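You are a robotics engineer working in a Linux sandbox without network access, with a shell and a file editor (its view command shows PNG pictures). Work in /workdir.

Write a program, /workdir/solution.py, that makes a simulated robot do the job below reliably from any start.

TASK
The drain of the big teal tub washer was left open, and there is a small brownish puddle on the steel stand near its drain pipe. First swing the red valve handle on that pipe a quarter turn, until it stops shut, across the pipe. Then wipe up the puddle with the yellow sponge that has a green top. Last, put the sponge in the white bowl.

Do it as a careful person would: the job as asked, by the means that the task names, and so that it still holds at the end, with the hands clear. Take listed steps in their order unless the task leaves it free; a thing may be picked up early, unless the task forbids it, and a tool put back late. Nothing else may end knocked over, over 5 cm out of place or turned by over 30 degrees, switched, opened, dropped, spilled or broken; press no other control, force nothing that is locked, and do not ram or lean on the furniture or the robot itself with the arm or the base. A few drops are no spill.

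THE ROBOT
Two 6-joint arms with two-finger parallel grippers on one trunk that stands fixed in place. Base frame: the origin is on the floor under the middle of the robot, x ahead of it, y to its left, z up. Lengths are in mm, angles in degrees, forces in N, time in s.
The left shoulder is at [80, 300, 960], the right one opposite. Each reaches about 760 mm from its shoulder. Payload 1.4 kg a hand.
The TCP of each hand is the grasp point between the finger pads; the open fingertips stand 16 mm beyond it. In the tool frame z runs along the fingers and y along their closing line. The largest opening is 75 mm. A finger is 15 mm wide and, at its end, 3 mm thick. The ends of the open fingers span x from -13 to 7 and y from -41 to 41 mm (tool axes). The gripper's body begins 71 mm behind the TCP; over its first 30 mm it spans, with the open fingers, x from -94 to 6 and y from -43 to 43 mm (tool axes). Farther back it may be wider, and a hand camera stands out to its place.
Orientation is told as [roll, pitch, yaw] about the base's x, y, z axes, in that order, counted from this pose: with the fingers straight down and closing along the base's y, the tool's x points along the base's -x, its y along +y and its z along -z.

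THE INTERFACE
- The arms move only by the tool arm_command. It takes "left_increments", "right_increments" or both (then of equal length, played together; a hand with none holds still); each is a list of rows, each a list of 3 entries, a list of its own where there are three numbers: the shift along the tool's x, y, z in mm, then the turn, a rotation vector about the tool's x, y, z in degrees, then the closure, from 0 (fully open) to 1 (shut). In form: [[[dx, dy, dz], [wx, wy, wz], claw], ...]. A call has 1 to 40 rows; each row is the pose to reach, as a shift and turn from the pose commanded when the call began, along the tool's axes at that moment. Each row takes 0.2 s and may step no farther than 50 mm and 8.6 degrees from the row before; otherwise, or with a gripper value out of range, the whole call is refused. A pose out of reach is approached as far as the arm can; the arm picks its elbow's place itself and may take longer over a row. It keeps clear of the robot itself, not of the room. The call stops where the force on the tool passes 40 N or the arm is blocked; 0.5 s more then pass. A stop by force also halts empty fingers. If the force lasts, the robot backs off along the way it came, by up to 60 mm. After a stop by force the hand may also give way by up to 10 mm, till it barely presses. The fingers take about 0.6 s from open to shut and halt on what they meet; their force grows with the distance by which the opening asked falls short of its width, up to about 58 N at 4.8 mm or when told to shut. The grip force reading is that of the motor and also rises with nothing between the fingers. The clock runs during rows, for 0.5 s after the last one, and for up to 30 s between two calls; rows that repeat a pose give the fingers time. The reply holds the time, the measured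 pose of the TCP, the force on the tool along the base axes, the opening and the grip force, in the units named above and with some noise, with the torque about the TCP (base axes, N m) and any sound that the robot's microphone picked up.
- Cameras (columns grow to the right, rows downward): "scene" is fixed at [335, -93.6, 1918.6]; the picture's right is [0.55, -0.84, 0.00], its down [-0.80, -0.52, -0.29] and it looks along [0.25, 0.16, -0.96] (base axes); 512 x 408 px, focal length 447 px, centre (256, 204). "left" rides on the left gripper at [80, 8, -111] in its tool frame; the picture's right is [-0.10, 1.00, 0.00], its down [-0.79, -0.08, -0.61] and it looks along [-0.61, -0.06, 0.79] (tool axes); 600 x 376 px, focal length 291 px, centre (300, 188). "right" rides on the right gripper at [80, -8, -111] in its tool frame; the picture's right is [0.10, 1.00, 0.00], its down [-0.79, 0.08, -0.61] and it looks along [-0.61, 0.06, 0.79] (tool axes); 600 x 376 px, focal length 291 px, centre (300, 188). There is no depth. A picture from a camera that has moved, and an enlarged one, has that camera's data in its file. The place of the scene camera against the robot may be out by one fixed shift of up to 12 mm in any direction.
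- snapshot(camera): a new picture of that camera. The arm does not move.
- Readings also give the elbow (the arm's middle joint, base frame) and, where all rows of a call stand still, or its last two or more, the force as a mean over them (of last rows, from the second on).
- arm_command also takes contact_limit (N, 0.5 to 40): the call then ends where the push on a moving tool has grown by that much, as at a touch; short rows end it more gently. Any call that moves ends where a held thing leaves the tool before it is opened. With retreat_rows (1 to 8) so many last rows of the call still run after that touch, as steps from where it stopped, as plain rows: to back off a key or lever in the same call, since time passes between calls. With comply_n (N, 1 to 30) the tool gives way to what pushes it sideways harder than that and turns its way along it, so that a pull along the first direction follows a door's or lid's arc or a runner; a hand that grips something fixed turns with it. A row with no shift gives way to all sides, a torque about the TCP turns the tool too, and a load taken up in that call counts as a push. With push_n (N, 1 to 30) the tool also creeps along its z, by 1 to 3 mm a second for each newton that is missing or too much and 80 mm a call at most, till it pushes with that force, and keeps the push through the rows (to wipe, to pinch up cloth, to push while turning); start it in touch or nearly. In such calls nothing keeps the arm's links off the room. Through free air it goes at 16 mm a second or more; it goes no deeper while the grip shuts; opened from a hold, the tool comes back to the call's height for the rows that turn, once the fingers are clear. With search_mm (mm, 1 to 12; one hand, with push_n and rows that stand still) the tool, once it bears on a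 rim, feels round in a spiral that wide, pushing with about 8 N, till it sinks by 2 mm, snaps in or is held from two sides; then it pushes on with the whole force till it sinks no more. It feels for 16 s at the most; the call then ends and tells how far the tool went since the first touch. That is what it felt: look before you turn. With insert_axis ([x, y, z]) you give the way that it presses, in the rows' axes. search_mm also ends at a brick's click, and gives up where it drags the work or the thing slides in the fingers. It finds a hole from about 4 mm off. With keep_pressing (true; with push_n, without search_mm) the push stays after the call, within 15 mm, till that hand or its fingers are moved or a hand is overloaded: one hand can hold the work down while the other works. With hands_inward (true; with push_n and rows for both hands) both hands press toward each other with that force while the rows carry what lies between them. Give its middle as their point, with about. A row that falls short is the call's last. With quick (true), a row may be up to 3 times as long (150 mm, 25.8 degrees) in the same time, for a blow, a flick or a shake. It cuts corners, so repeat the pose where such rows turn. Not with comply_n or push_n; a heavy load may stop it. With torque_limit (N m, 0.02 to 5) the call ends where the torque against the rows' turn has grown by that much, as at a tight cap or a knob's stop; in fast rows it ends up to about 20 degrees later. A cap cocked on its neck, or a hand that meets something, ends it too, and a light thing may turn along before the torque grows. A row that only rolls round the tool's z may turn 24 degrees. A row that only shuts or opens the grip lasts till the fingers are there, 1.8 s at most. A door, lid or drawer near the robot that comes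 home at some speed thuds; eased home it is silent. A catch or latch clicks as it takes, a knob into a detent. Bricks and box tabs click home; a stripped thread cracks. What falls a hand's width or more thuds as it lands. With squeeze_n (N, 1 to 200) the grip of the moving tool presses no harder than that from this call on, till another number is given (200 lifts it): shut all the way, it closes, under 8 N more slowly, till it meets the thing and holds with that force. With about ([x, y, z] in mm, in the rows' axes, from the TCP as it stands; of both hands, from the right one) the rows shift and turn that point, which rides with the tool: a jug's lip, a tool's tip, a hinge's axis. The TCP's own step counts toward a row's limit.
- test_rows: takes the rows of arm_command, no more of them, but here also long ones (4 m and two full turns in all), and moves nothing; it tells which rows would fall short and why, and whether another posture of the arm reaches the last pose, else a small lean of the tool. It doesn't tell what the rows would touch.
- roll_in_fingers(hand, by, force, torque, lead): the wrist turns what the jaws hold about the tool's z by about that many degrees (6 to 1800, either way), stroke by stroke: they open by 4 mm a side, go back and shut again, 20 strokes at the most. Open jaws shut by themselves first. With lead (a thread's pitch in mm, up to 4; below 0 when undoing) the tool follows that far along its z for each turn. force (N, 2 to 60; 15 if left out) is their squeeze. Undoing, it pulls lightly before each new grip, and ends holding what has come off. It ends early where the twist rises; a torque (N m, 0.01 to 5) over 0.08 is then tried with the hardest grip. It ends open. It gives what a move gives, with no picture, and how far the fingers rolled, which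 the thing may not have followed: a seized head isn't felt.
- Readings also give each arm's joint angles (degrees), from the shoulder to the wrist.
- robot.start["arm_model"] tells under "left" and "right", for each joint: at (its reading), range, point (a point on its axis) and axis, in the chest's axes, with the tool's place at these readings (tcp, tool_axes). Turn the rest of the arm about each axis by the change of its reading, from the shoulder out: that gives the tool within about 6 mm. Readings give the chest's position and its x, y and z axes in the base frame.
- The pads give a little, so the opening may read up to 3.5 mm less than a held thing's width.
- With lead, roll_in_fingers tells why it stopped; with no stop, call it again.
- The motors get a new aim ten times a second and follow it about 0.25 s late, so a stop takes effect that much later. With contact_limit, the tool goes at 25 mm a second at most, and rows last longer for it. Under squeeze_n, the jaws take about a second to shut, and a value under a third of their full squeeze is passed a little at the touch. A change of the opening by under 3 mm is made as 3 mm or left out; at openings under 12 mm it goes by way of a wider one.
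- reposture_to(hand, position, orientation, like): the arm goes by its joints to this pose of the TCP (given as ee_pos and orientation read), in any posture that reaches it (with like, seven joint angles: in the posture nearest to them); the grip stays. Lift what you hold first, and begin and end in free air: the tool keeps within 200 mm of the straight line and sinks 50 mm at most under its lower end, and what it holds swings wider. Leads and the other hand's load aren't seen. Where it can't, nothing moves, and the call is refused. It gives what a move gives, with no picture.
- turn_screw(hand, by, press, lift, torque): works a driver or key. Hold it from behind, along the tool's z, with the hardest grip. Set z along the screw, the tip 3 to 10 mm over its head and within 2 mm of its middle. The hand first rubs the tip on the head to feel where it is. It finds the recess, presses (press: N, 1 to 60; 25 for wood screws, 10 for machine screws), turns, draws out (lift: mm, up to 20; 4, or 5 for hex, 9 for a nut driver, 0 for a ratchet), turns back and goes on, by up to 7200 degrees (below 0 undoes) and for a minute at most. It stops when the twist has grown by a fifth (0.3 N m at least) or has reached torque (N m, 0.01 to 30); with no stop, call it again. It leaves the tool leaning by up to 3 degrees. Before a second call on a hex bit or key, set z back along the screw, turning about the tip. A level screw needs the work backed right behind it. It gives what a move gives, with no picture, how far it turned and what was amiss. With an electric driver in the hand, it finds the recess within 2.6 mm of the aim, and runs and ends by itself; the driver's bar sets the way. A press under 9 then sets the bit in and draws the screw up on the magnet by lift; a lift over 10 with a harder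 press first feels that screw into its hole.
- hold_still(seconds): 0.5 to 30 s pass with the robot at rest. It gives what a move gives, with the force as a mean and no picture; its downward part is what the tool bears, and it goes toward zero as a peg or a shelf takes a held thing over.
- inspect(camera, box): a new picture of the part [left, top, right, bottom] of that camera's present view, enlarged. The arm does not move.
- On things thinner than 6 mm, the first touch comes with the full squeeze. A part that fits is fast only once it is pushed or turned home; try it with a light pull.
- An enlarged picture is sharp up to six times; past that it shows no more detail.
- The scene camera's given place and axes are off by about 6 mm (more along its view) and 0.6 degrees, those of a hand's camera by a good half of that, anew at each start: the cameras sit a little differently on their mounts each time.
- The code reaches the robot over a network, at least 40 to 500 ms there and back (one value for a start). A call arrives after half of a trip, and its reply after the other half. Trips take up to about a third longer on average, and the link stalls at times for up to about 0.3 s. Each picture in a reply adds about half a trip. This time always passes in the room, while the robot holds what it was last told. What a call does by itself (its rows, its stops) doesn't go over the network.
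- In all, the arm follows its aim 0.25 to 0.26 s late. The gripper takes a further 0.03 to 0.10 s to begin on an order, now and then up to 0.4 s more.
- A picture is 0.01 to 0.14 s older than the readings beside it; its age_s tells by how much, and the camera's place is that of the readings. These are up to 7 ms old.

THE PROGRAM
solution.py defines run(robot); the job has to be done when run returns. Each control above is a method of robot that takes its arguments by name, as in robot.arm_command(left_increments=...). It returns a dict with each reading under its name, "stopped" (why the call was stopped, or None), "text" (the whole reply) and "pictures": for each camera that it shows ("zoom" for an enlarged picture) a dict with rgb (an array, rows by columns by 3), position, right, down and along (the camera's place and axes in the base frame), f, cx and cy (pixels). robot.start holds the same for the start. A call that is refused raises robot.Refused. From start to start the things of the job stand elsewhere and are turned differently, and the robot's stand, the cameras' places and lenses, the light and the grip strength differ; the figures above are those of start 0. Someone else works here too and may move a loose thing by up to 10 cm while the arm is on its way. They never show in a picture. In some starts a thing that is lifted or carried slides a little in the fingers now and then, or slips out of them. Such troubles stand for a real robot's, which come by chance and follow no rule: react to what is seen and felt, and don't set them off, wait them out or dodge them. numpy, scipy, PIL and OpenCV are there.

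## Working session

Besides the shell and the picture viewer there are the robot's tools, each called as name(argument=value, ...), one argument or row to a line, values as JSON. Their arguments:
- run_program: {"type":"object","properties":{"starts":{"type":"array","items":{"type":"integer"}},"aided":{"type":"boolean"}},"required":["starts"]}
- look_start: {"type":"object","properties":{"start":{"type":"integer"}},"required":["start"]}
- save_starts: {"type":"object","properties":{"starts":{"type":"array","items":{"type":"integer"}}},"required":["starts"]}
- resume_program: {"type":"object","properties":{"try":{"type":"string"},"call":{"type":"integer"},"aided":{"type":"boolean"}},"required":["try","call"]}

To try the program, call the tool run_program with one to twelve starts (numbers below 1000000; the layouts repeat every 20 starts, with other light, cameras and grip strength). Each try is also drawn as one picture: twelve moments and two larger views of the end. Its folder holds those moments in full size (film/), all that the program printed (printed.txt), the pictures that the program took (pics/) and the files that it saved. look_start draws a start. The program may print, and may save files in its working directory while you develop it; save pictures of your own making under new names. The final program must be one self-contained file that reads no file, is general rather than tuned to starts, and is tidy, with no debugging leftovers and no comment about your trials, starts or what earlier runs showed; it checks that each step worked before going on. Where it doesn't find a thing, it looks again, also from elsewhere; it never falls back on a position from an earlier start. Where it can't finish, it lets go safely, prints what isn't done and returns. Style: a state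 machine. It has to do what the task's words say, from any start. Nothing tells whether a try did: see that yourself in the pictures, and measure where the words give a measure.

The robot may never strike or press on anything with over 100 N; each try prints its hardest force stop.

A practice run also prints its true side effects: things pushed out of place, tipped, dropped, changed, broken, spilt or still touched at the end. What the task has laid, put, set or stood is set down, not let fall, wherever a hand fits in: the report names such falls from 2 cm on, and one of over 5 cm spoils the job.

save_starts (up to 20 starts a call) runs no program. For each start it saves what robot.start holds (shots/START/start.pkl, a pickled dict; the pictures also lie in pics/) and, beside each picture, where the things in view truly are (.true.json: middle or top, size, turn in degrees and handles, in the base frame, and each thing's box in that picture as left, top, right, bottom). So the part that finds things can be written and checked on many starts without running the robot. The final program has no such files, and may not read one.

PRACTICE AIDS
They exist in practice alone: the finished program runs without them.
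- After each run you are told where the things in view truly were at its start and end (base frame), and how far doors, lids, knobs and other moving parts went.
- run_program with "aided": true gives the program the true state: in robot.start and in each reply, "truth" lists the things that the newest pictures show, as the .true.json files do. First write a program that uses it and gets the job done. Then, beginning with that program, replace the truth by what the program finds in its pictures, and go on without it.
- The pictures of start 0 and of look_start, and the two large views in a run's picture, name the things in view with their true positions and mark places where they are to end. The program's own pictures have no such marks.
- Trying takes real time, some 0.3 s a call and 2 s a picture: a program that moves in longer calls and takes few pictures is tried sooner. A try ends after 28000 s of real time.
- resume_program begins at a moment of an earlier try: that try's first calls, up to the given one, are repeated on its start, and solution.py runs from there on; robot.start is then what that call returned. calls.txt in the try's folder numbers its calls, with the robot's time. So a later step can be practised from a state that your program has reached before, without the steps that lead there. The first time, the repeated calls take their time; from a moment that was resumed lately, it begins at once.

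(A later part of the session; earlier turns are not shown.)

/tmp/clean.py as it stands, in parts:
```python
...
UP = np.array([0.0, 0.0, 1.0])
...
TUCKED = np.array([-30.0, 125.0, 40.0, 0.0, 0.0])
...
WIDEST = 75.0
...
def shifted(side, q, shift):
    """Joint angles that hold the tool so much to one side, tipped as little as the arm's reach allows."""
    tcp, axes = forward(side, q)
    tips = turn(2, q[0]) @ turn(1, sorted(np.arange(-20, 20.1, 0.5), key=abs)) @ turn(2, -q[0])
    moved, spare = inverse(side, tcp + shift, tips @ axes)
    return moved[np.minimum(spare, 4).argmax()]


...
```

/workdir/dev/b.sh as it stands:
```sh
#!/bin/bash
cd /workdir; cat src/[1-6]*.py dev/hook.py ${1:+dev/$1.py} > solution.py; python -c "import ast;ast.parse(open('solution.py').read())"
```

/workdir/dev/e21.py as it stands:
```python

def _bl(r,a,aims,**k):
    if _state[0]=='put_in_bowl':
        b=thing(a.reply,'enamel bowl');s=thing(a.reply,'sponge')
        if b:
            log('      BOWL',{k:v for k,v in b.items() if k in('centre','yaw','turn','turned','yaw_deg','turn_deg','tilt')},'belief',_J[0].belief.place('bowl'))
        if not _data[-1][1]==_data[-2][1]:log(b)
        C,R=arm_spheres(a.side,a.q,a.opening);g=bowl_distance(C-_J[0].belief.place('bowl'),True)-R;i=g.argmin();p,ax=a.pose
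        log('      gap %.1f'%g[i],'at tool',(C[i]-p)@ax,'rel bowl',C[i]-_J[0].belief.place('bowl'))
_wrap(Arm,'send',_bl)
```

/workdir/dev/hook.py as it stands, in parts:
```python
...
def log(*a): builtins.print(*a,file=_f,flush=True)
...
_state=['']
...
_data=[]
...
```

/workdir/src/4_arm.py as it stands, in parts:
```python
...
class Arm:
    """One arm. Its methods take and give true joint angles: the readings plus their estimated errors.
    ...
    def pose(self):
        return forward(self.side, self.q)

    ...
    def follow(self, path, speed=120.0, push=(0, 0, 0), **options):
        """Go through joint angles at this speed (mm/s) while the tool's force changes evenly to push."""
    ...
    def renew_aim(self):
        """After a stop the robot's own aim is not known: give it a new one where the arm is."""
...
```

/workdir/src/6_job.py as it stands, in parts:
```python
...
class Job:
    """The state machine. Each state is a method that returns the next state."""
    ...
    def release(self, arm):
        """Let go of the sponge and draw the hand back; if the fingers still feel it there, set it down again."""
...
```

run_program(
  starts=[5615,7303,9505,10015,10002],
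  aided=true,
)

```text
start 5615: the program ran to its end; ended at 171 s after 107 calls; force stops 0; side effects: none; picture: runs/042_start5615/film.png
truly, at the start (base frame, mm): washer drain valve middle [673.0, -80.0, 919.0], turned to 90.0 degrees (shut 0.0, open 90.0); sponge middle [564.0, 238.0, 878.0]; enamel bowl middle [730.0, 355.0, 890.0], turned -145.0 degrees; steel beaker middle [590.0, 600.0, 912.0], turned -180.0 degrees; blue flannel middle [633.0, -572.0, 865.0], its own corners [[533.0, -468.0, 865.0], [527.0, -665.0, 865.0], [726.0, -672.0, 865.0], [731.0, -475.0, 865.0]], 100% lying open
truly, at the end (base frame, mm): washer drain valve middle [660.0, -93.0, 919.0], turned to -0.0 degrees (shut 0.0, open 90.0); sponge middle [732.0, 352.0, 895.0]; enamel bowl middle [730.0, 355.0, 890.0], turned -145.0 degrees; steel beaker middle [590.0, 600.0, 912.0], turned -180.0 degrees; blue flannel middle [633.0, -572.0, 865.0], its own corners [[533.0, -468.0, 865.0], [527.0, -665.0, 865.0], [726.0, -672.0, 865.0], [731.0, -475.0, 865.0]], 100% lying open
truly, parts that move: washer drain valve turns from 0 (shut) to 90 (open) degrees: 90 at the start, -0 to 90 on the way, -0 at the end; steriliser door turns from 0 (shut) to 105 (open) degrees: 0 at the start, 0 to 0 on the way, 0 at the end; washer lid turns from 0 (shut) to 92 (open) degrees: -0 at the start, -0 to -0 on the way, -0 at the end; washer crank turns from 0 (shut) to 360 (open) degrees: 0 at the start, 0 to 0 on the way, 0 at the end; steriliser key slides from 0 (shut) to 3 (open) mm: -0 at the start, -0 to -0 on the way, -0 at the end; backflush valve turns from 0 (shut) to 90 (open) degrees: -0 at the start, -0 to -0 on the way, -0 at the end; filter pump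 slides from 0 (shut) to 60 (open) mm: -0 at the start, -0 to -0 on the way, -0 at the end
All done.

start 7303: the program ran to its end; ended at 170 s after 105 calls; force stops 0; side effects: none; picture: runs/042_start7303/film.png
truly, at the start (base frame, mm): washer drain valve middle [723.0, -180.0, 919.0], turned to 90.0 degrees (shut 0.0, open 90.0); sponge middle [628.0, 84.0, 878.0]; enamel bowl middle [810.0, 204.0, 890.0], turned -89.0 degrees; steel beaker middle [640.0, 500.0, 912.0], turned -180.0 degrees; steel beaker middle [640.0, 630.0, 912.0], turned -90.0 degrees
truly, at the end (base frame, mm): washer drain valve middle [710.0, -193.0, 919.0], turned to -0.0 degrees (shut 0.0, open 90.0); sponge middle [803.0, 203.0, 895.0]; enamel bowl middle [807.0, 203.0, 890.0], turned -84.0 degrees; steel beaker middle [640.0, 500.0, 912.0], turned -180.0 degrees; steel beaker middle [640.0, 630.0, 912.0], turned -90.0 degrees
truly, parts that move: washer drain valve turns from 0 (shut) to 90 (open) degrees: 90 at the start, -0 to 90 on the way, -0 at the end; washer lid turns from 0 (shut) to 92 (open) degrees: -0 at the start, -0 to -0 on the way, -0 at the end; washer crank turns from 0 (shut) to 360 (open) degrees: 0 at the start, 0 to 0 on the way, 0 at the end; steriliser door turns from 0 (shut) to 105 (open) degrees: 0 at the start, 0 to 0 on the way, 0 at the end; steriliser key slides from 0 (shut) to 3 (open) mm: -0 at the start, -0 to -0 on the way, -0 at the end; backflush valve turns from 0 (shut) to 90 (open) degrees: -0 at the start, -0 to -0 on the way, -0 at the end; filter pump slides from 0 (shut) to 60 (open) mm: -0 at the start, -0 to -0 on the way, -0 at the end
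All done.

start 9505: the program ran to its end; ended at 243 s after 153 calls; force stops 0; side effects: none; picture: runs/042_start9505/film.png
truly, at the start (base frame, mm): washer drain valve middle [723.0, -130.0, 919.0], turned to 90.0 degrees (shut 0.0, open 90.0); sponge middle [788.0, 101.0, 878.0]; enamel bowl middle [635.0, 188.0, 890.0], turned 104.0 degrees; steel beaker middle [640.0, 550.0, 912.0], turned -180.0 degrees; blue flannel middle [683.0, -622.0, 865.0], its own corners [[583.0, -518.0, 865.0], [577.0, -715.0, 865.0], [776.0, -722.0, 865.0], [781.0, -525.0, 865.0]], 100% lying open
truly, at the end (base frame, mm): washer drain valve middle [710.0, -143.0, 919.0], turned to -0.0 degrees (shut 0.0, open 90.0); sponge middle [637.0, 184.0, 894.0]; enamel bowl middle [639.0, 187.0, 890.0], turned 104.0 degrees; steel beaker middle [640.0, 550.0, 912.0], turned -180.0 degrees
truly, parts that move: washer drain valve turns from 0 (shut) to 90 (open) degrees: 90 at the start, -0 to 90 on the way, -0 at the end; washer lid turns from 0 (shut) to 92 (open) degrees: -0 at the start, -0 to -0 on the way, -0 at the end; washer crank turns from 0 (shut) to 360 (open) degrees: 0 at the start, 0 to 0 on the way, 0 at the end; steriliser door turns from 0 (shut) to 105 (open) degrees: 0 at the start, 0 to 0 on the way, 0 at the end; steriliser key slides from 0 (shut) to 3 (open) mm: -0 at the start, -0 to -0 on the way, -0 at the end; backflush valve turns from 0 (shut) to 90 (open) degrees: -0 at the start, -0 to -0 on the way, -0 at the end; filter pump slides from 0 (shut) to 60 (open) mm: -0 at the start, -0 to -0 on the way, -0 at the end
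All done.

start 10015: the program ran to its end; ended at 197 s after 109 calls; force stops 0; side effects: none; picture: runs/042_start10015/film.png
truly, at the start (base frame, mm): washer drain valve middle [673.0, -80.0, 919.0], turned to 90.0 degrees (shut 0.0, open 90.0); sponge middle [564.0, 238.0, 878.0]; enamel bowl middle [730.0, 355.0, 890.0], turned -145.0 degrees; steel beaker middle [590.0, 600.0, 912.0], turned -180.0 degrees; blue flannel middle [633.0, -572.0, 865.0], its own corners [[533.0, -468.0, 865.0], [527.0, -665.0, 865.0], [726.0, -672.0, 865.0], [731.0, -475.0, 865.0]], 100% lying open
truly, at the end (base frame, mm): washer drain valve middle [660.0, -93.0, 919.0], turned to -0.0 degrees (shut 0.0, open 90.0); sponge middle [732.0, 351.0, 896.0]; enamel bowl middle [730.0, 355.0, 890.0], turned -145.0 degrees; steel beaker middle [590.0, 600.0, 912.0], turned -180.0 degrees; blue flannel middle [633.0, -572.0, 865.0], its own corners [[533.0, -468.0, 865.0], [527.0, -665.0, 865.0], [726.0, -672.0, 865.0], [731.0, -475.0, 865.0]], 100% lying open; steel beaker middle [590.0, 730.0, 912.0], turned -90.0 degrees
truly, parts that move: washer drain valve turns from 0 (shut) to 90 (open) degrees: 90 at the start, -0 to 90 on the way, -0 at the end; steriliser door turns from 0 (shut) to 105 (open) degrees: 0 at the start, 0 to 0 on the way, 0 at the end; washer lid turns from 0 (shut) to 92 (open) degrees: -0 at the start, -0 to -0 on the way, -0 at the end; washer crank turns from 0 (shut) to 360 (open) degrees: 0 at the start, 0 to 0 on the way, 0 at the end; steriliser key slides from 0 (shut) to 3 (open) mm: -0 at the start, -0 to -0 on the way, -0 at the end; backflush valve turns from 0 (shut) to 90 (open) degrees: -0 at the start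, -0 to -0 on the way, -0 at the end; filter pump slides from 0 (shut) to 60 (open) mm: -0 at the start, -0 to -0 on the way, -0 at the end
All done.

start 10002: the program ran to its end; ended at 169 s after 107 calls; force stops 0; side effects: none; picture: runs/042_start10002/film.png
truly, at the start (base frame, mm): washer drain valve middle [673.0, -80.0, 919.0], turned to 90.0 degrees (shut 0.0, open 90.0); sponge middle [617.0, 246.0, 878.0]; enamel bowl middle [672.0, 446.0, 890.0], turned 149.0 degrees; steel beaker middle [590.0, 600.0, 912.0], turned -180.0 degrees; blue flannel middle [633.0, -572.0, 865.0], its own corners [[533.0, -468.0, 865.0], [527.0, -665.0, 865.0], [726.0, -672.0, 865.0], [731.0, -475.0, 865.0]], 100% lying open; steriliser door middle [834.0, 345.0, 987.0], turned to 0.0 degrees (shut 0.0, open 105.0)
truly, at the end (base frame, mm): washer drain valve middle [660.0, -93.0, 919.0], turned to -0.0 degrees (shut 0.0, open 90.0); sponge middle [672.0, 443.0, 894.0]; enamel bowl middle [672.0, 446.0, 890.0], turned 149.0 degrees; steel beaker middle [590.0, 600.0, 912.0], turned -180.0 degrees; blue flannel middle [633.0, -572.0, 865.0], its own corners [[533.0, -468.0, 865.0], [527.0, -665.0, 865.0], [726.0, -672.0, 865.0], [731.0, -475.0, 865.0]], 100% lying open; steel beaker middle [590.0, 730.0, 912.0], turned -90.0 degrees
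truly, parts that move: washer drain valve turns from 0 (shut) to 90 (open) degrees: 90 at the start, -0 to 90 on the way, -0 at the end; steriliser door turns from 0 (shut) to 105 (open) degrees: 0 at the start, 0 to 0 on the way, 0 at the end; washer lid turns from 0 (shut) to 92 (open) degrees: -0 at the start, -0 to -0 on the way, -0 at the end; washer crank turns from 0 (shut) to 360 (open) degrees: 0 at the start, 0 to 0 on the way, 0 at the end; steriliser key slides from 0 (shut) to 3 (open) mm: -0 at the start, -0 to -0 on the way, -0 at the end; backflush valve turns from 0 (shut) to 90 (open) degrees: -0 at the start, -0 to -0 on the way, -0 at the end; filter pump slides from 0 (shut) to 60 (open) mm: -0 at the start, -0 to -0 on the way, -0 at the end
All done.
```

```bash
cd /workdir && cp final_v3.py solution.py && for d in $(ls -d runs/042_*); do echo "#### $d"; sed -n '/INJECT jam/,/== CHECK_BOWL/p' $d/log.txt | grep -vE "pic |load |^\{|gap |BOWL \{" | head -24 | cut -c1-150; done
```

```text
#### runs/042_start10002
INJECT jam
   l t150 [664.1 452.7 901.7] h14 t42 miss [-0.5  1.7 -2.2] F [-1.  0. -1.] w67.2/0 sp [672. 443. 894.] 14 top 912.0
   l t152 [666.2 453.  914.4] h14 t42 miss [2.1 0.3 2.8] F [-13.  -4.  -2.] w67.2/0 sp [672. 443. 894.] 14 top 912.0
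   l t154 [667.2 452.1 915.2] h14 t42 miss [ 3.1 -0.6  3.5] F [4. 1. 2.] w75.0/0 sp [672. 443. 894.] 14 top 912.0
   l t157 [658.4 451.  985.8] h14 t45 miss [-1.   0.9  6.7] F [12.  2.  2.] w75.0/0 sp [672. 443. 894.] 14 top 912.0
   l t163 [657.5 449.4 989.5] h14 t45 miss [-1.9 -0.8 10.5] F [5. 1. 2.] w0.0/0 sp [672. 443. 894.] 14 top 912.0
   l t165 [658.8 450.  987.6] h14 t45 miss [-0.6 -0.1  8.6] F [7. 2. 3.] w74.7/0 sp [672. 443. 894.] 14 top 912.0
== CHECK_BOWL t 164.7
#### runs/042_start10015
INJECT jam
   l t176 [732.5 362.4 916.6] h6 t55 miss [-0.1  1.2  3. ] F [-3. -0. -2.] w66.9/0 sp [733. 348. 901.] 5 top 922.0
   l t178 [733.5 362.8 927.9] h6 t55 miss [1.  0.4 1.3] F [-10.  -1.  -1.] w66.9/0 sp [732. 348. 901.] 6 top 922.0
   l t180 [733.5 362.8 928.3] h6 t55 miss [1.  0.4 1.7] F [-9. -0. -1.] w74.7/0 sp [732. 351. 896.] 6 top 918.0
   l t183 [722.9 360.6 995.7] h6 t57 miss [-0.7 -1.2  5.5] F [11.  0.  3.] w74.7/0 sp [732. 351. 896.] 6 top 918.0
   l t189 [722.7 361.8 997.7] h6 t57 miss [-1.  -0.   7.5] F [-1. -1. -2.] w0.0/0 sp [732. 351. 896.] 6 top 918.0
   l t191 [ 723.4  360.7 1006.5] h6 t58 miss [-0.3 -1.1 16.3] F [4. 1. 1.] w75.0/0 sp [732. 351. 896.] 6 top 918.0
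== CHECK_BOWL t 191.2
#### runs/042_start5615
INJECT jam
   l t152 [732.5 363.  909.8] h5 t55 miss [ 0.1 -1.4 -0.7] F [10.  0. -0.] w66.6/0 sp [733. 350. 896.] 4 top 915.0
   l t154 [733.4 364.6 923.2] h5 t55 miss [0.9 1.6 3.3] F [-8.  0. -1.] w66.6/0 sp [732. 351. 898.] 4 top 916.0
   l t156 [733.5 364.9 922. ] h6 t55 miss [0.9 1.9 2.2] F [-9.  0. -1.] w74.8/0 sp [732. 352. 895.] 5 top 913.0
   l t159 [725.5 364.1 985.8] h6 t56 miss [1.8 0.1 1.9] F [6. 0. 0.] w74.8/0 sp [732. 352. 895.] 5 top 913.0
   l t164 [723.5 363.9 989.7] h6 t56 miss [-0.2 -0.1  5.8] F [7. 1. 1.] w0.0/0 sp [732. 352. 895.] 5 top 913.0
   l t166 [723.  363.9 991.4] h6 t56 miss [-0.7 -0.1  7.5] F [7. 1. 1.] w75.0/0 sp [732. 352. 895.] 5 top 913.0
== CHECK_BOWL t 166.0
#### runs/042_start7303
INJECT jam
   l t151 [766.6 207.8 918.3] h-8 t64 miss [-1.7  1.  -3.4] F [-5.  0.  2.] w67.2/0 sp [803. 203. 895.] -8 top 913.0
   l t153 [766.3 206.6 928.6] h-8 t64 miss [-0.3 -1.2  0.3] F [-14.   2.  -2.] w67.2/0 sp [803. 203. 895.] -8 top 913.0
   l t154 [766.5 206.5 928.2] h-8 t64 miss [-0.1 -1.2 -0.1] F [-3.  1.  0.] w75.1/0 sp [803. 203. 895.] -8 top 913.0
   l t157 [756.2 207.9 991.5] h-8 t65 miss [ 0.4 -0.1  3.1] F [-4.  0. -3.] w75.1/0 sp [803. 203. 895.] -8 top 913.0
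   l t163 [ 755.4  208.1 1009.4] h-8 t67 miss [-0.4  0.1 20.9] F [-7.  1. -1.] w0.0/0 sp [803. 203. 895.] -8 top 913.0
   l t165 [756.  208.  999.8] h-8 t66 miss [ 0.2  0.  11.3] F [ 5. -2.  2.] w75.1/0 sp [803. 203. 895.] -8 top 913.0
== CHECK_BOWL t 164.8
#### runs/042_start9505
INJECT jam
   l t224 [627.3 189.9 892.7] h-11 t30 miss [-0.7 -2.2 -5. ] F [-2.  1.  0.] w66.9/0 sp [637. 184. 894.] -13 top 912.0
   l t226 [628.3 190.1 904.3] h-11 t30 miss [1.  0.2 1.6] F [-13.   3.  -3.] w66.9/0 sp [637. 184. 894.] -13 top 912.0
   l t227 [628.1 190.9 899. ] h-11 t29 miss [ 0.8  0.9 -3.7] F [ 3. -0.  2.] w74.9/0 sp [637. 184. 894.] -13 top 912.0
   l t230 [622.  193.1 968.1] h-11 t34 miss [-0.3  1.1  3.6] F [ 1.  0. -1.] w74.9/0 sp [637. 184. 894.] -13 top 912.0
   l t236 [621.7 191.8 978.2] h-11 t35 miss [-0.6 -0.2 13.7] F [-4.  1. -2.] w0.0/0 sp [637. 184. 894.] -13 top 912.0
   l t238 [621.2 192.2 971.2] h-11 t34 miss [-1.1  0.2  6.8] F [-3.  1. -3.] w74.5/0 sp [637. 184. 894.] -13 top 912.0
== CHECK_BOWL t 237.7
```

```bash
cd /workdir && grep -nE ' 15[0-9]\.[0-9] s| 16[0-3]\.[0-9] s' runs/041_start5615/calls.txt; echo; grep -nE ' 15[0-9]\.[0-9] s| 16[0-3]\.[0-9] s' runs/041_start7303/calls.txt
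cat > dev/e23.py <<'E'

# resume with the sponge stuck in the open fingers: run Job.release, skipping its first opening and lift
def run(robot):
    J=Job(robot);a=J.arms['left'];J.arm=a;_state[0]='release';_data.append(None)
    robot.start['t']=robot.start.get('t',0)
    a.renew_aim();high=a.goal.copy()
    low=shifted('left',high,-55*UP+12*a.pose[1][:,2])
    goal=Arm.goal;first=[True]
    Arm.goal=property(lambda s:(first.clear(),low)[1] if first else goal.fget(s))
    slide=Arm.slide;skip=[True]
    Arm.slide=lambda s,*x,**k:skip.clear() if skip else slide(s,*x,**k)
    J.release(a)
    a.follow(np.r_[25,TUCKED],220);robot.snapshot(camera='scene')
E
dev/b.sh e23
```

```text
95:95 150.4 s reposture_to
96:96 152.5 s arm_command
97:97 153.9 s arm_command
98:98 154.8 s reposture_to
99:99 155.8 s arm_command
100:100 157.3 s arm_command
101:101 159.2 s arm_command
102:102 162.9 s arm_command
103:103 163.0 s snapshot
104:104 163.6 s inspect
105:105 163.8 s inspect

94:94 151.6 s arm_command
95:95 153.1 s arm_command
96:96 153.9 s reposture_to
97:97 155.0 s arm_command
98:98 156.3 s arm_command
99:99 158.1 s arm_command
100:100 162.2 s arm_command
101:101 162.4 s snapshot
102:102 163.1 s inspect
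103:103 163.4 s inspect
104:104 163.6 s snapshot
```

resume_program(
  try="041_start5615",
  call=101,
  aided=true,
)

```text
start 5615: the program ran to its end; ended at 174 s after 8 calls; force stops 0; side effects: sponge was let fall 2 cm into its place; picture: runs/043_start5615/film.png
truly, at the start (base frame, mm): washer drain valve middle [673.0, -80.0, 919.0], turned to 90.0 degrees (shut 0.0, open 90.0); sponge middle [564.0, 238.0, 878.0]; enamel bowl middle [730.0, 355.0, 890.0], turned -145.0 degrees; steel beaker middle [590.0, 600.0, 912.0], turned -180.0 degrees; blue flannel middle [633.0, -572.0, 865.0], its own corners [[533.0, -468.0, 865.0], [527.0, -665.0, 865.0], [726.0, -672.0, 865.0], [731.0, -475.0, 865.0]], 100% lying open
truly, at the end (base frame, mm): washer drain valve middle [660.0, -93.0, 919.0], turned to -0.0 degrees (shut 0.0, open 90.0); sponge middle [730.0, 353.0, 894.0]; enamel bowl middle [730.0, 355.0, 890.0], turned -145.0 degrees; steel beaker middle [590.0, 600.0, 912.0], turned -180.0 degrees; blue flannel middle [633.0, -572.0, 865.0], its own corners [[533.0, -468.0, 865.0], [527.0, -665.0, 865.0], [726.0, -672.0, 865.0], [731.0, -475.0, 865.0]], 100% lying open
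truly, parts that move: washer drain valve turns from 0 (shut) to 90 (open) degrees: 90 at the start, -0 to 90 on the way, -0 at the end; steriliser door turns from 0 (shut) to 105 (open) degrees: 0 at the start, 0 to 0 on the way, 0 at the end; washer lid turns from 0 (shut) to 92 (open) degrees: -0 at the start, -0 to -0 on the way, -0 at the end; washer crank turns from 0 (shut) to 360 (open) degrees: 0 at the start, 0 to 0 on the way, 0 at the end; steriliser key slides from 0 (shut) to 3 (open) mm: -0 at the start, -0 to -0 on the way, -0 at the end; backflush valve turns from 0 (shut) to 90 (open) degrees: -0 at the start, -0 to -0 on the way, -0 at the end
```

resume_program(
  try="041_start7303",
  call=99,
  aided=true,
)

```text
start 7303: the program ran to its end; ended at 173 s after 7 calls; force stops 0; side effects: none; picture: runs/044_start7303/film.png
truly, at the start (base frame, mm): washer drain valve middle [723.0, -180.0, 919.0], turned to 90.0 degrees (shut 0.0, open 90.0); sponge middle [628.0, 84.0, 878.0]; enamel bowl middle [810.0, 204.0, 890.0], turned -89.0 degrees; steel beaker middle [640.0, 500.0, 912.0], turned -180.0 degrees; steel beaker middle [640.0, 630.0, 912.0], turned -90.0 degrees
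truly, at the end (base frame, mm): washer drain valve middle [710.0, -193.0, 919.0], turned to -0.0 degrees (shut 0.0, open 90.0); sponge middle [796.0, 198.0, 898.0]; enamel bowl middle [804.0, 203.0, 890.0], turned -80.0 degrees; steel beaker middle [640.0, 500.0, 912.0], turned -180.0 degrees; steel beaker middle [640.0, 630.0, 912.0], turned -90.0 degrees
truly, parts that move: washer drain valve turns from 0 (shut) to 90 (open) degrees: 90 at the start, -0 to 90 on the way, -0 at the end; washer lid turns from 0 (shut) to 92 (open) degrees: -0 at the start, -0 to -0 on the way, -0 at the end; steriliser door turns from 0 (shut) to 105 (open) degrees: 0 at the start, 0 to 0 on the way, 0 at the end; steriliser key slides from 0 (shut) to 3 (open) mm: -0 at the start, -0 to -0 on the way, -0 at the end
```

```bash
cd /workdir && cp final_v3.py solution.py && for d in $(ls -d runs/* | tail -2); do echo "#### $d"; cut -c1-170 $d/log.txt; done
```

```text
#### runs/043_start5615
   l t161 [721.4 348.5 969.8] h5 t54 miss [-1.   0.  -1.6] F [-4.  0. -1.] w75.0/0 sp [720. 356. 942.] 4 top 973.0
   !! left stopped in row 1 (left hand): the held thing left the tool; the commanded pose is now the measured one []
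   l t168 [720.9 348.7 966.1] h5 t54 miss [0. 0. 0.] F [-11.  -0.  -4.] w0.0/21 sp [730. 353. 894.] -2 top 911.0
   l t170 [720.9 348.5 966.1] h5 t54 miss [ 0.  -0.2 -0. ] F [3. 0. 2.] w74.5/0 sp [730. 353. 894.] -2 top 911.0
   l t174 [ 311.3  414.5 1030.3] h24 t46 miss [ 0.9 -2.3  4.5] F [ 2. -2. -0.] w74.5/0 sp [730. 353. 894.] -2 top 911.0
#### runs/044_start7303
   l t160 [760.3 209.  973. ] h-8 t65 miss [-0.  -0.3 -4. ] F [ 2. -1. -0.] w74.8/0 sp [785. 186. 923.] -16 top 961.0
   l t167 [759.9 208.8 969. ] h-8 t64 miss [-0.5 -0.2 -4. ] F [ 1. -1. -1.] w0.8/9 sp [790. 205. 918.] -38 top 954.0
   l t168 [759.7 208.7 972. ] h-8 t65 miss [-0.7 -0.3 -1. ] F [-2. -0. -0.] w74.8/0 sp [796. 198. 898.] -44 top 926.0
   l t172 [ 308.9  417.6 1029.9] h25 t46 miss [-1.5  0.8  4. ] F [3. 1. 3.] w74.8/0 sp [796. 198. 898.] -44 top 926.0
```

```bash
cd /workdir && cp dev/e21.py dev/e24.py; cat >> dev/e24.py <<'E'

# the first opening over the bowl stops short, so that the sponge comes along
_gr=Arm.grip;_once=[True]
def gr(a,opening,**k):
    if _state[0]=='put_in_bowl' and opening==WIDEST and a.grasp is not None and _once[0]:
        _once[0]=False;log('INJECT jam');return _gr(a,45)
    return _gr(a,opening,**k)
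Arm.grip=gr
E
dev/b.sh e24
```

```text
(no output)
```

run_program(
  starts=[10103,10116],
  aided=true,
)

```text
start 10103: the program ran to its end; ended at 174 s after 109 calls; force stops 0; side effects: sponge was let fall 2 cm into its place; picture: runs/045_start10103/film.png
truly, at the start (base frame, mm): washer drain valve middle [723.0, -180.0, 919.0], turned to 90.0 degrees (shut 0.0, open 90.0); sponge middle [628.0, 84.0, 878.0]; enamel bowl middle [810.0, 204.0, 890.0], turned -89.0 degrees; steel beaker middle [640.0, 500.0, 912.0], turned -180.0 degrees
truly, at the end (base frame, mm): washer drain valve middle [710.0, -193.0, 919.0], turned to -0.0 degrees (shut 0.0, open 90.0); sponge middle [803.0, 204.0, 895.0]; enamel bowl middle [807.0, 203.0, 890.0], turned -87.0 degrees; steel beaker middle [640.0, 500.0, 912.0], turned -180.0 degrees
truly, parts that move: washer drain valve turns from 0 (shut) to 90 (open) degrees: 90 at the start, -0 to 90 on the way, -0 at the end; washer lid turns from 0 (shut) to 92 (open) degrees: -0 at the start, -0 to -0 on the way, -0 at the end; washer crank turns from 0 (shut) to 360 (open) degrees: 0 at the start, 0 to 0 on the way, 0 at the end; steriliser door turns from 0 (shut) to 105 (open) degrees: 0 at the start, 0 to 0 on the way, 0 at the end; steriliser key slides from 0 (shut) to 3 (open) mm: -0 at the start, -0 to -0 on the way, -0 at the end; backflush valve turns from 0 (shut) to 90 (open) degrees: -0 at the start, -0 to -0 on the way, -0 at the end; filter pump slides from 0 (shut) to 60 (open) mm: -0 at the start, -0 to -0 on the way, -0 at the end
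The sponge has come along with the open fingers.
All done.

start 10116: the program ran to its end; ended at 198 s after 107 calls; force stops 0; side effects: none; picture: runs/045_start10116/film.png
truly, at the start (base frame, mm): washer drain valve middle [623.0, -130.0, 919.0], turned to 90.0 degrees (shut 0.0, open 90.0); sponge middle [527.0, 245.0, 878.0]; enamel bowl middle [646.0, 396.0, 890.0], turned 104.0 degrees; steel beaker middle [540.0, 550.0, 912.0], turned -180.0 degrees; blue flannel middle [583.0, -622.0, 865.0], its own corners [[483.0, -518.0, 865.0], [477.0, -715.0, 865.0], [676.0, -722.0, 865.0], [681.0, -525.0, 865.0]], 100% lying open; steriliser door middle [784.0, 295.0, 987.0], turned to 0.0 degrees (shut 0.0, open 105.0); washing tablet middle [780.0, 100.0, 869.0], turned -90.0 degrees
truly, at the end (base frame, mm): washer drain valve middle [610.0, -143.0, 919.0], turned to -0.0 degrees (shut 0.0, open 90.0); sponge middle [646.0, 392.0, 895.0]; enamel bowl middle [646.0, 396.0, 890.0], turned 104.0 degrees; steel beaker middle [540.0, 550.0, 912.0], turned -180.0 degrees; blue flannel middle [583.0, -622.0, 865.0], its own corners [[483.0, -518.0, 865.0], [477.0, -715.0, 865.0], [676.0, -722.0, 865.0], [681.0, -525.0, 865.0]], 100% lying open
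truly, parts that move: washer drain valve turns from 0 (shut) to 90 (open) degrees: 90 at the start, -0 to 90 on the way, -0 at the end; steriliser door turns from 0 (shut) to 105 (open) degrees: 0 at the start, 0 to 0 on the way, 0 at the end; washer lid turns from 0 (shut) to 92 (open) degrees: -0 at the start, -0 to -0 on the way, -0 at the end; washer crank turns from 0 (shut) to 360 (open) degrees: 0 at the start, 0 to 0 on the way, 0 at the end; steriliser key slides from 0 (shut) to 3 (open) mm: -0 at the start, -0 to -0 on the way, -0 at the end; backflush valve turns from 0 (shut) to 90 (open) degrees: -0 at the start, -0 to -0 on the way, -0 at the end; filter pump slides from 0 (shut) to 60 (open) mm: -0 at the start, -0 to -0 on the way, -0 at the end
The sponge has come along with the open fingers.
All done.
```

```bash
cd /workdir && cp final_v3.py solution.py && for d in $(ls -d runs/* | tail -2); do echo "#### $d"; sed -n '/INJECT jam/,/== CHECK_BOWL/p' $d/log.txt | grep -vE "pic |load |^\{|gap |BOWL \{" | head -24 | cut -c1-150; done
```

```text
#### runs/045_start10103
INJECT jam
   l t149 [771.3 209.9 914.6] h-7 t64 miss [ 0.4  0.3 -4.8] F [-1.  0.  1.] w46.1/6 sp [804. 203. 915.] -2 top 936.0
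   l t152 [759.4 211.3 977. ] h-7 t65 miss [-1.1  0.   2.2] F [14. -3.  1.] w46.1/6 sp [792. 205. 977.] -2 top 999.0
   l t154 [758.9 210.2 993. ] h-7 t66 miss [-1.7 -1.1 18.2] F [ 8. -1.  2.] w34.6/9 sp [791. 205. 993.] -3 top 1015.0
PRINT The sponge has come along with the open fingers.
   l t157 [770.3 208.5 919.3] h-7 t64 miss [-0.6 -1.1 -0.1] F [ 8. -1.  2.] w34.6/9 sp [804. 204. 920.] -3 top 941.0
   l t158 [770.4 208.5 917.1] h-7 t64 miss [-0.5 -1.1 -2.3] F [-5.  2.  2.] w74.5/0 sp [803. 204. 895.] -8 top 913.0
   l t161 [759.4 209.7 979.3] h-7 t65 miss [-0.2 -0.2  2. ] F [-3.  0. -2.] w74.5/0 sp [803. 204. 895.] -8 top 913.0
   l t167 [759.4 209.7 984.4] h-7 t65 miss [-0.3 -0.2  7.1] F [ 6. -2.  1.] w0.0/0 sp [803. 204. 895.] -8 top 913.0
   l t168 [759.1 210.  985.6] h-7 t66 miss [-0.5  0.1  8.3] F [ 8. -1.  2.] w74.9/0 sp [803. 204. 895.] -8 top 913.0
== CHECK_BOWL t 168.5
#### runs/045_start10116
INJECT jam
   l t171 [648.1 396.1 902.6] h10 t36 miss [0.9 1.7 0.3] F [-0. -0. -1.] w46.2/6 sp [649. 393. 897.] 12 top 916.0
   l t174 [639.7 394.4 953.2] h10 t35 miss [ -1.4  -0.5 -14.1] F [-6. -1. -4.] w46.2/6 sp [640. 391. 946.] 12 top 966.0
   l t177 [640.  393.7 957.5] h10 t36 miss [-1.2 -1.2 -9.7] F [ 1. -0. -0.] w33.8/9 sp [640. 391. 950.] 14 top 970.0
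PRINT The sponge has come along with the open fingers.
   l t180 [647.4 392.9 903.1] h9 t36 miss [ 0.2 -1.5  0.9] F [ 4. -0.  1.] w33.8/9 sp [648. 392. 896.] 10 top 916.0
   l t181 [648.1 392.9 903.9] h9 t36 miss [ 0.9 -1.5  1.7] F [ 6. -0. -0.] w75.0/0 sp [646. 392. 895.] 9 top 912.0
   l t185 [639.9 391.5 960.7] h9 t36 miss [-1.2 -0.3 -7.9] F [-8. -1. -3.] w75.0/0 sp [646. 392. 895.] 9 top 912.0
   l t190 [640.1 391.6 961.2] h9 t36 miss [-1.  -0.2 -7.4] F [-4. -1. -2.] w0.0/0 sp [646. 392. 895.] 9 top 912.0
   l t192 [639.5 391.6 963.4] h9 t37 miss [-1.5 -0.2 -5.2] F [-1. -1. -1.] w74.7/0 sp [646. 392. 895.] 9 top 912.0
== CHECK_BOWL t 192.2
```

```bash
cd /workdir && ls && ls src && diff <(cat src/[1-6]*.py | grep -v '# DEV') final_v3.py; wc -l final_v3.py
```

```text
dev
final_v1.py
final_v2.py
final_v3.py
pics
runs
shots
solution.py
src
src_old1
src_old2
src_old3
src_old4
src_old5
src_old6
start0
1_geom.py
2_vision.py
3_find.py
4_arm.py
5_plan.py
6_job.py
1382,1393c1382
<         """Let go of the sponge and draw the hand back; if the fingers still feel it there, set it down again."""
<         low = arm.goal
<         for attempt in range(3):
<             if attempt:
<                 print("The sponge has come along with the open fingers.")
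<                 arm.follow(low, 35)
<             arm.grip(WIDEST)
<             arm.grasp, arm.aim_known = None, False
<             arm.slide(55 * UP - 12 * arm.pose[1][:, 2])
<             arm.grip(0)
<             if arm.opening < 4:
<                 break
---
>         """Let go of the sponge and draw the hand back."""
1394a1384,1385
>         arm.grasp, arm.aim_known = None, False
>         arm.slide(55 * UP - 12 * arm.pose[1][:, 2])
1609 final_v3.py
```

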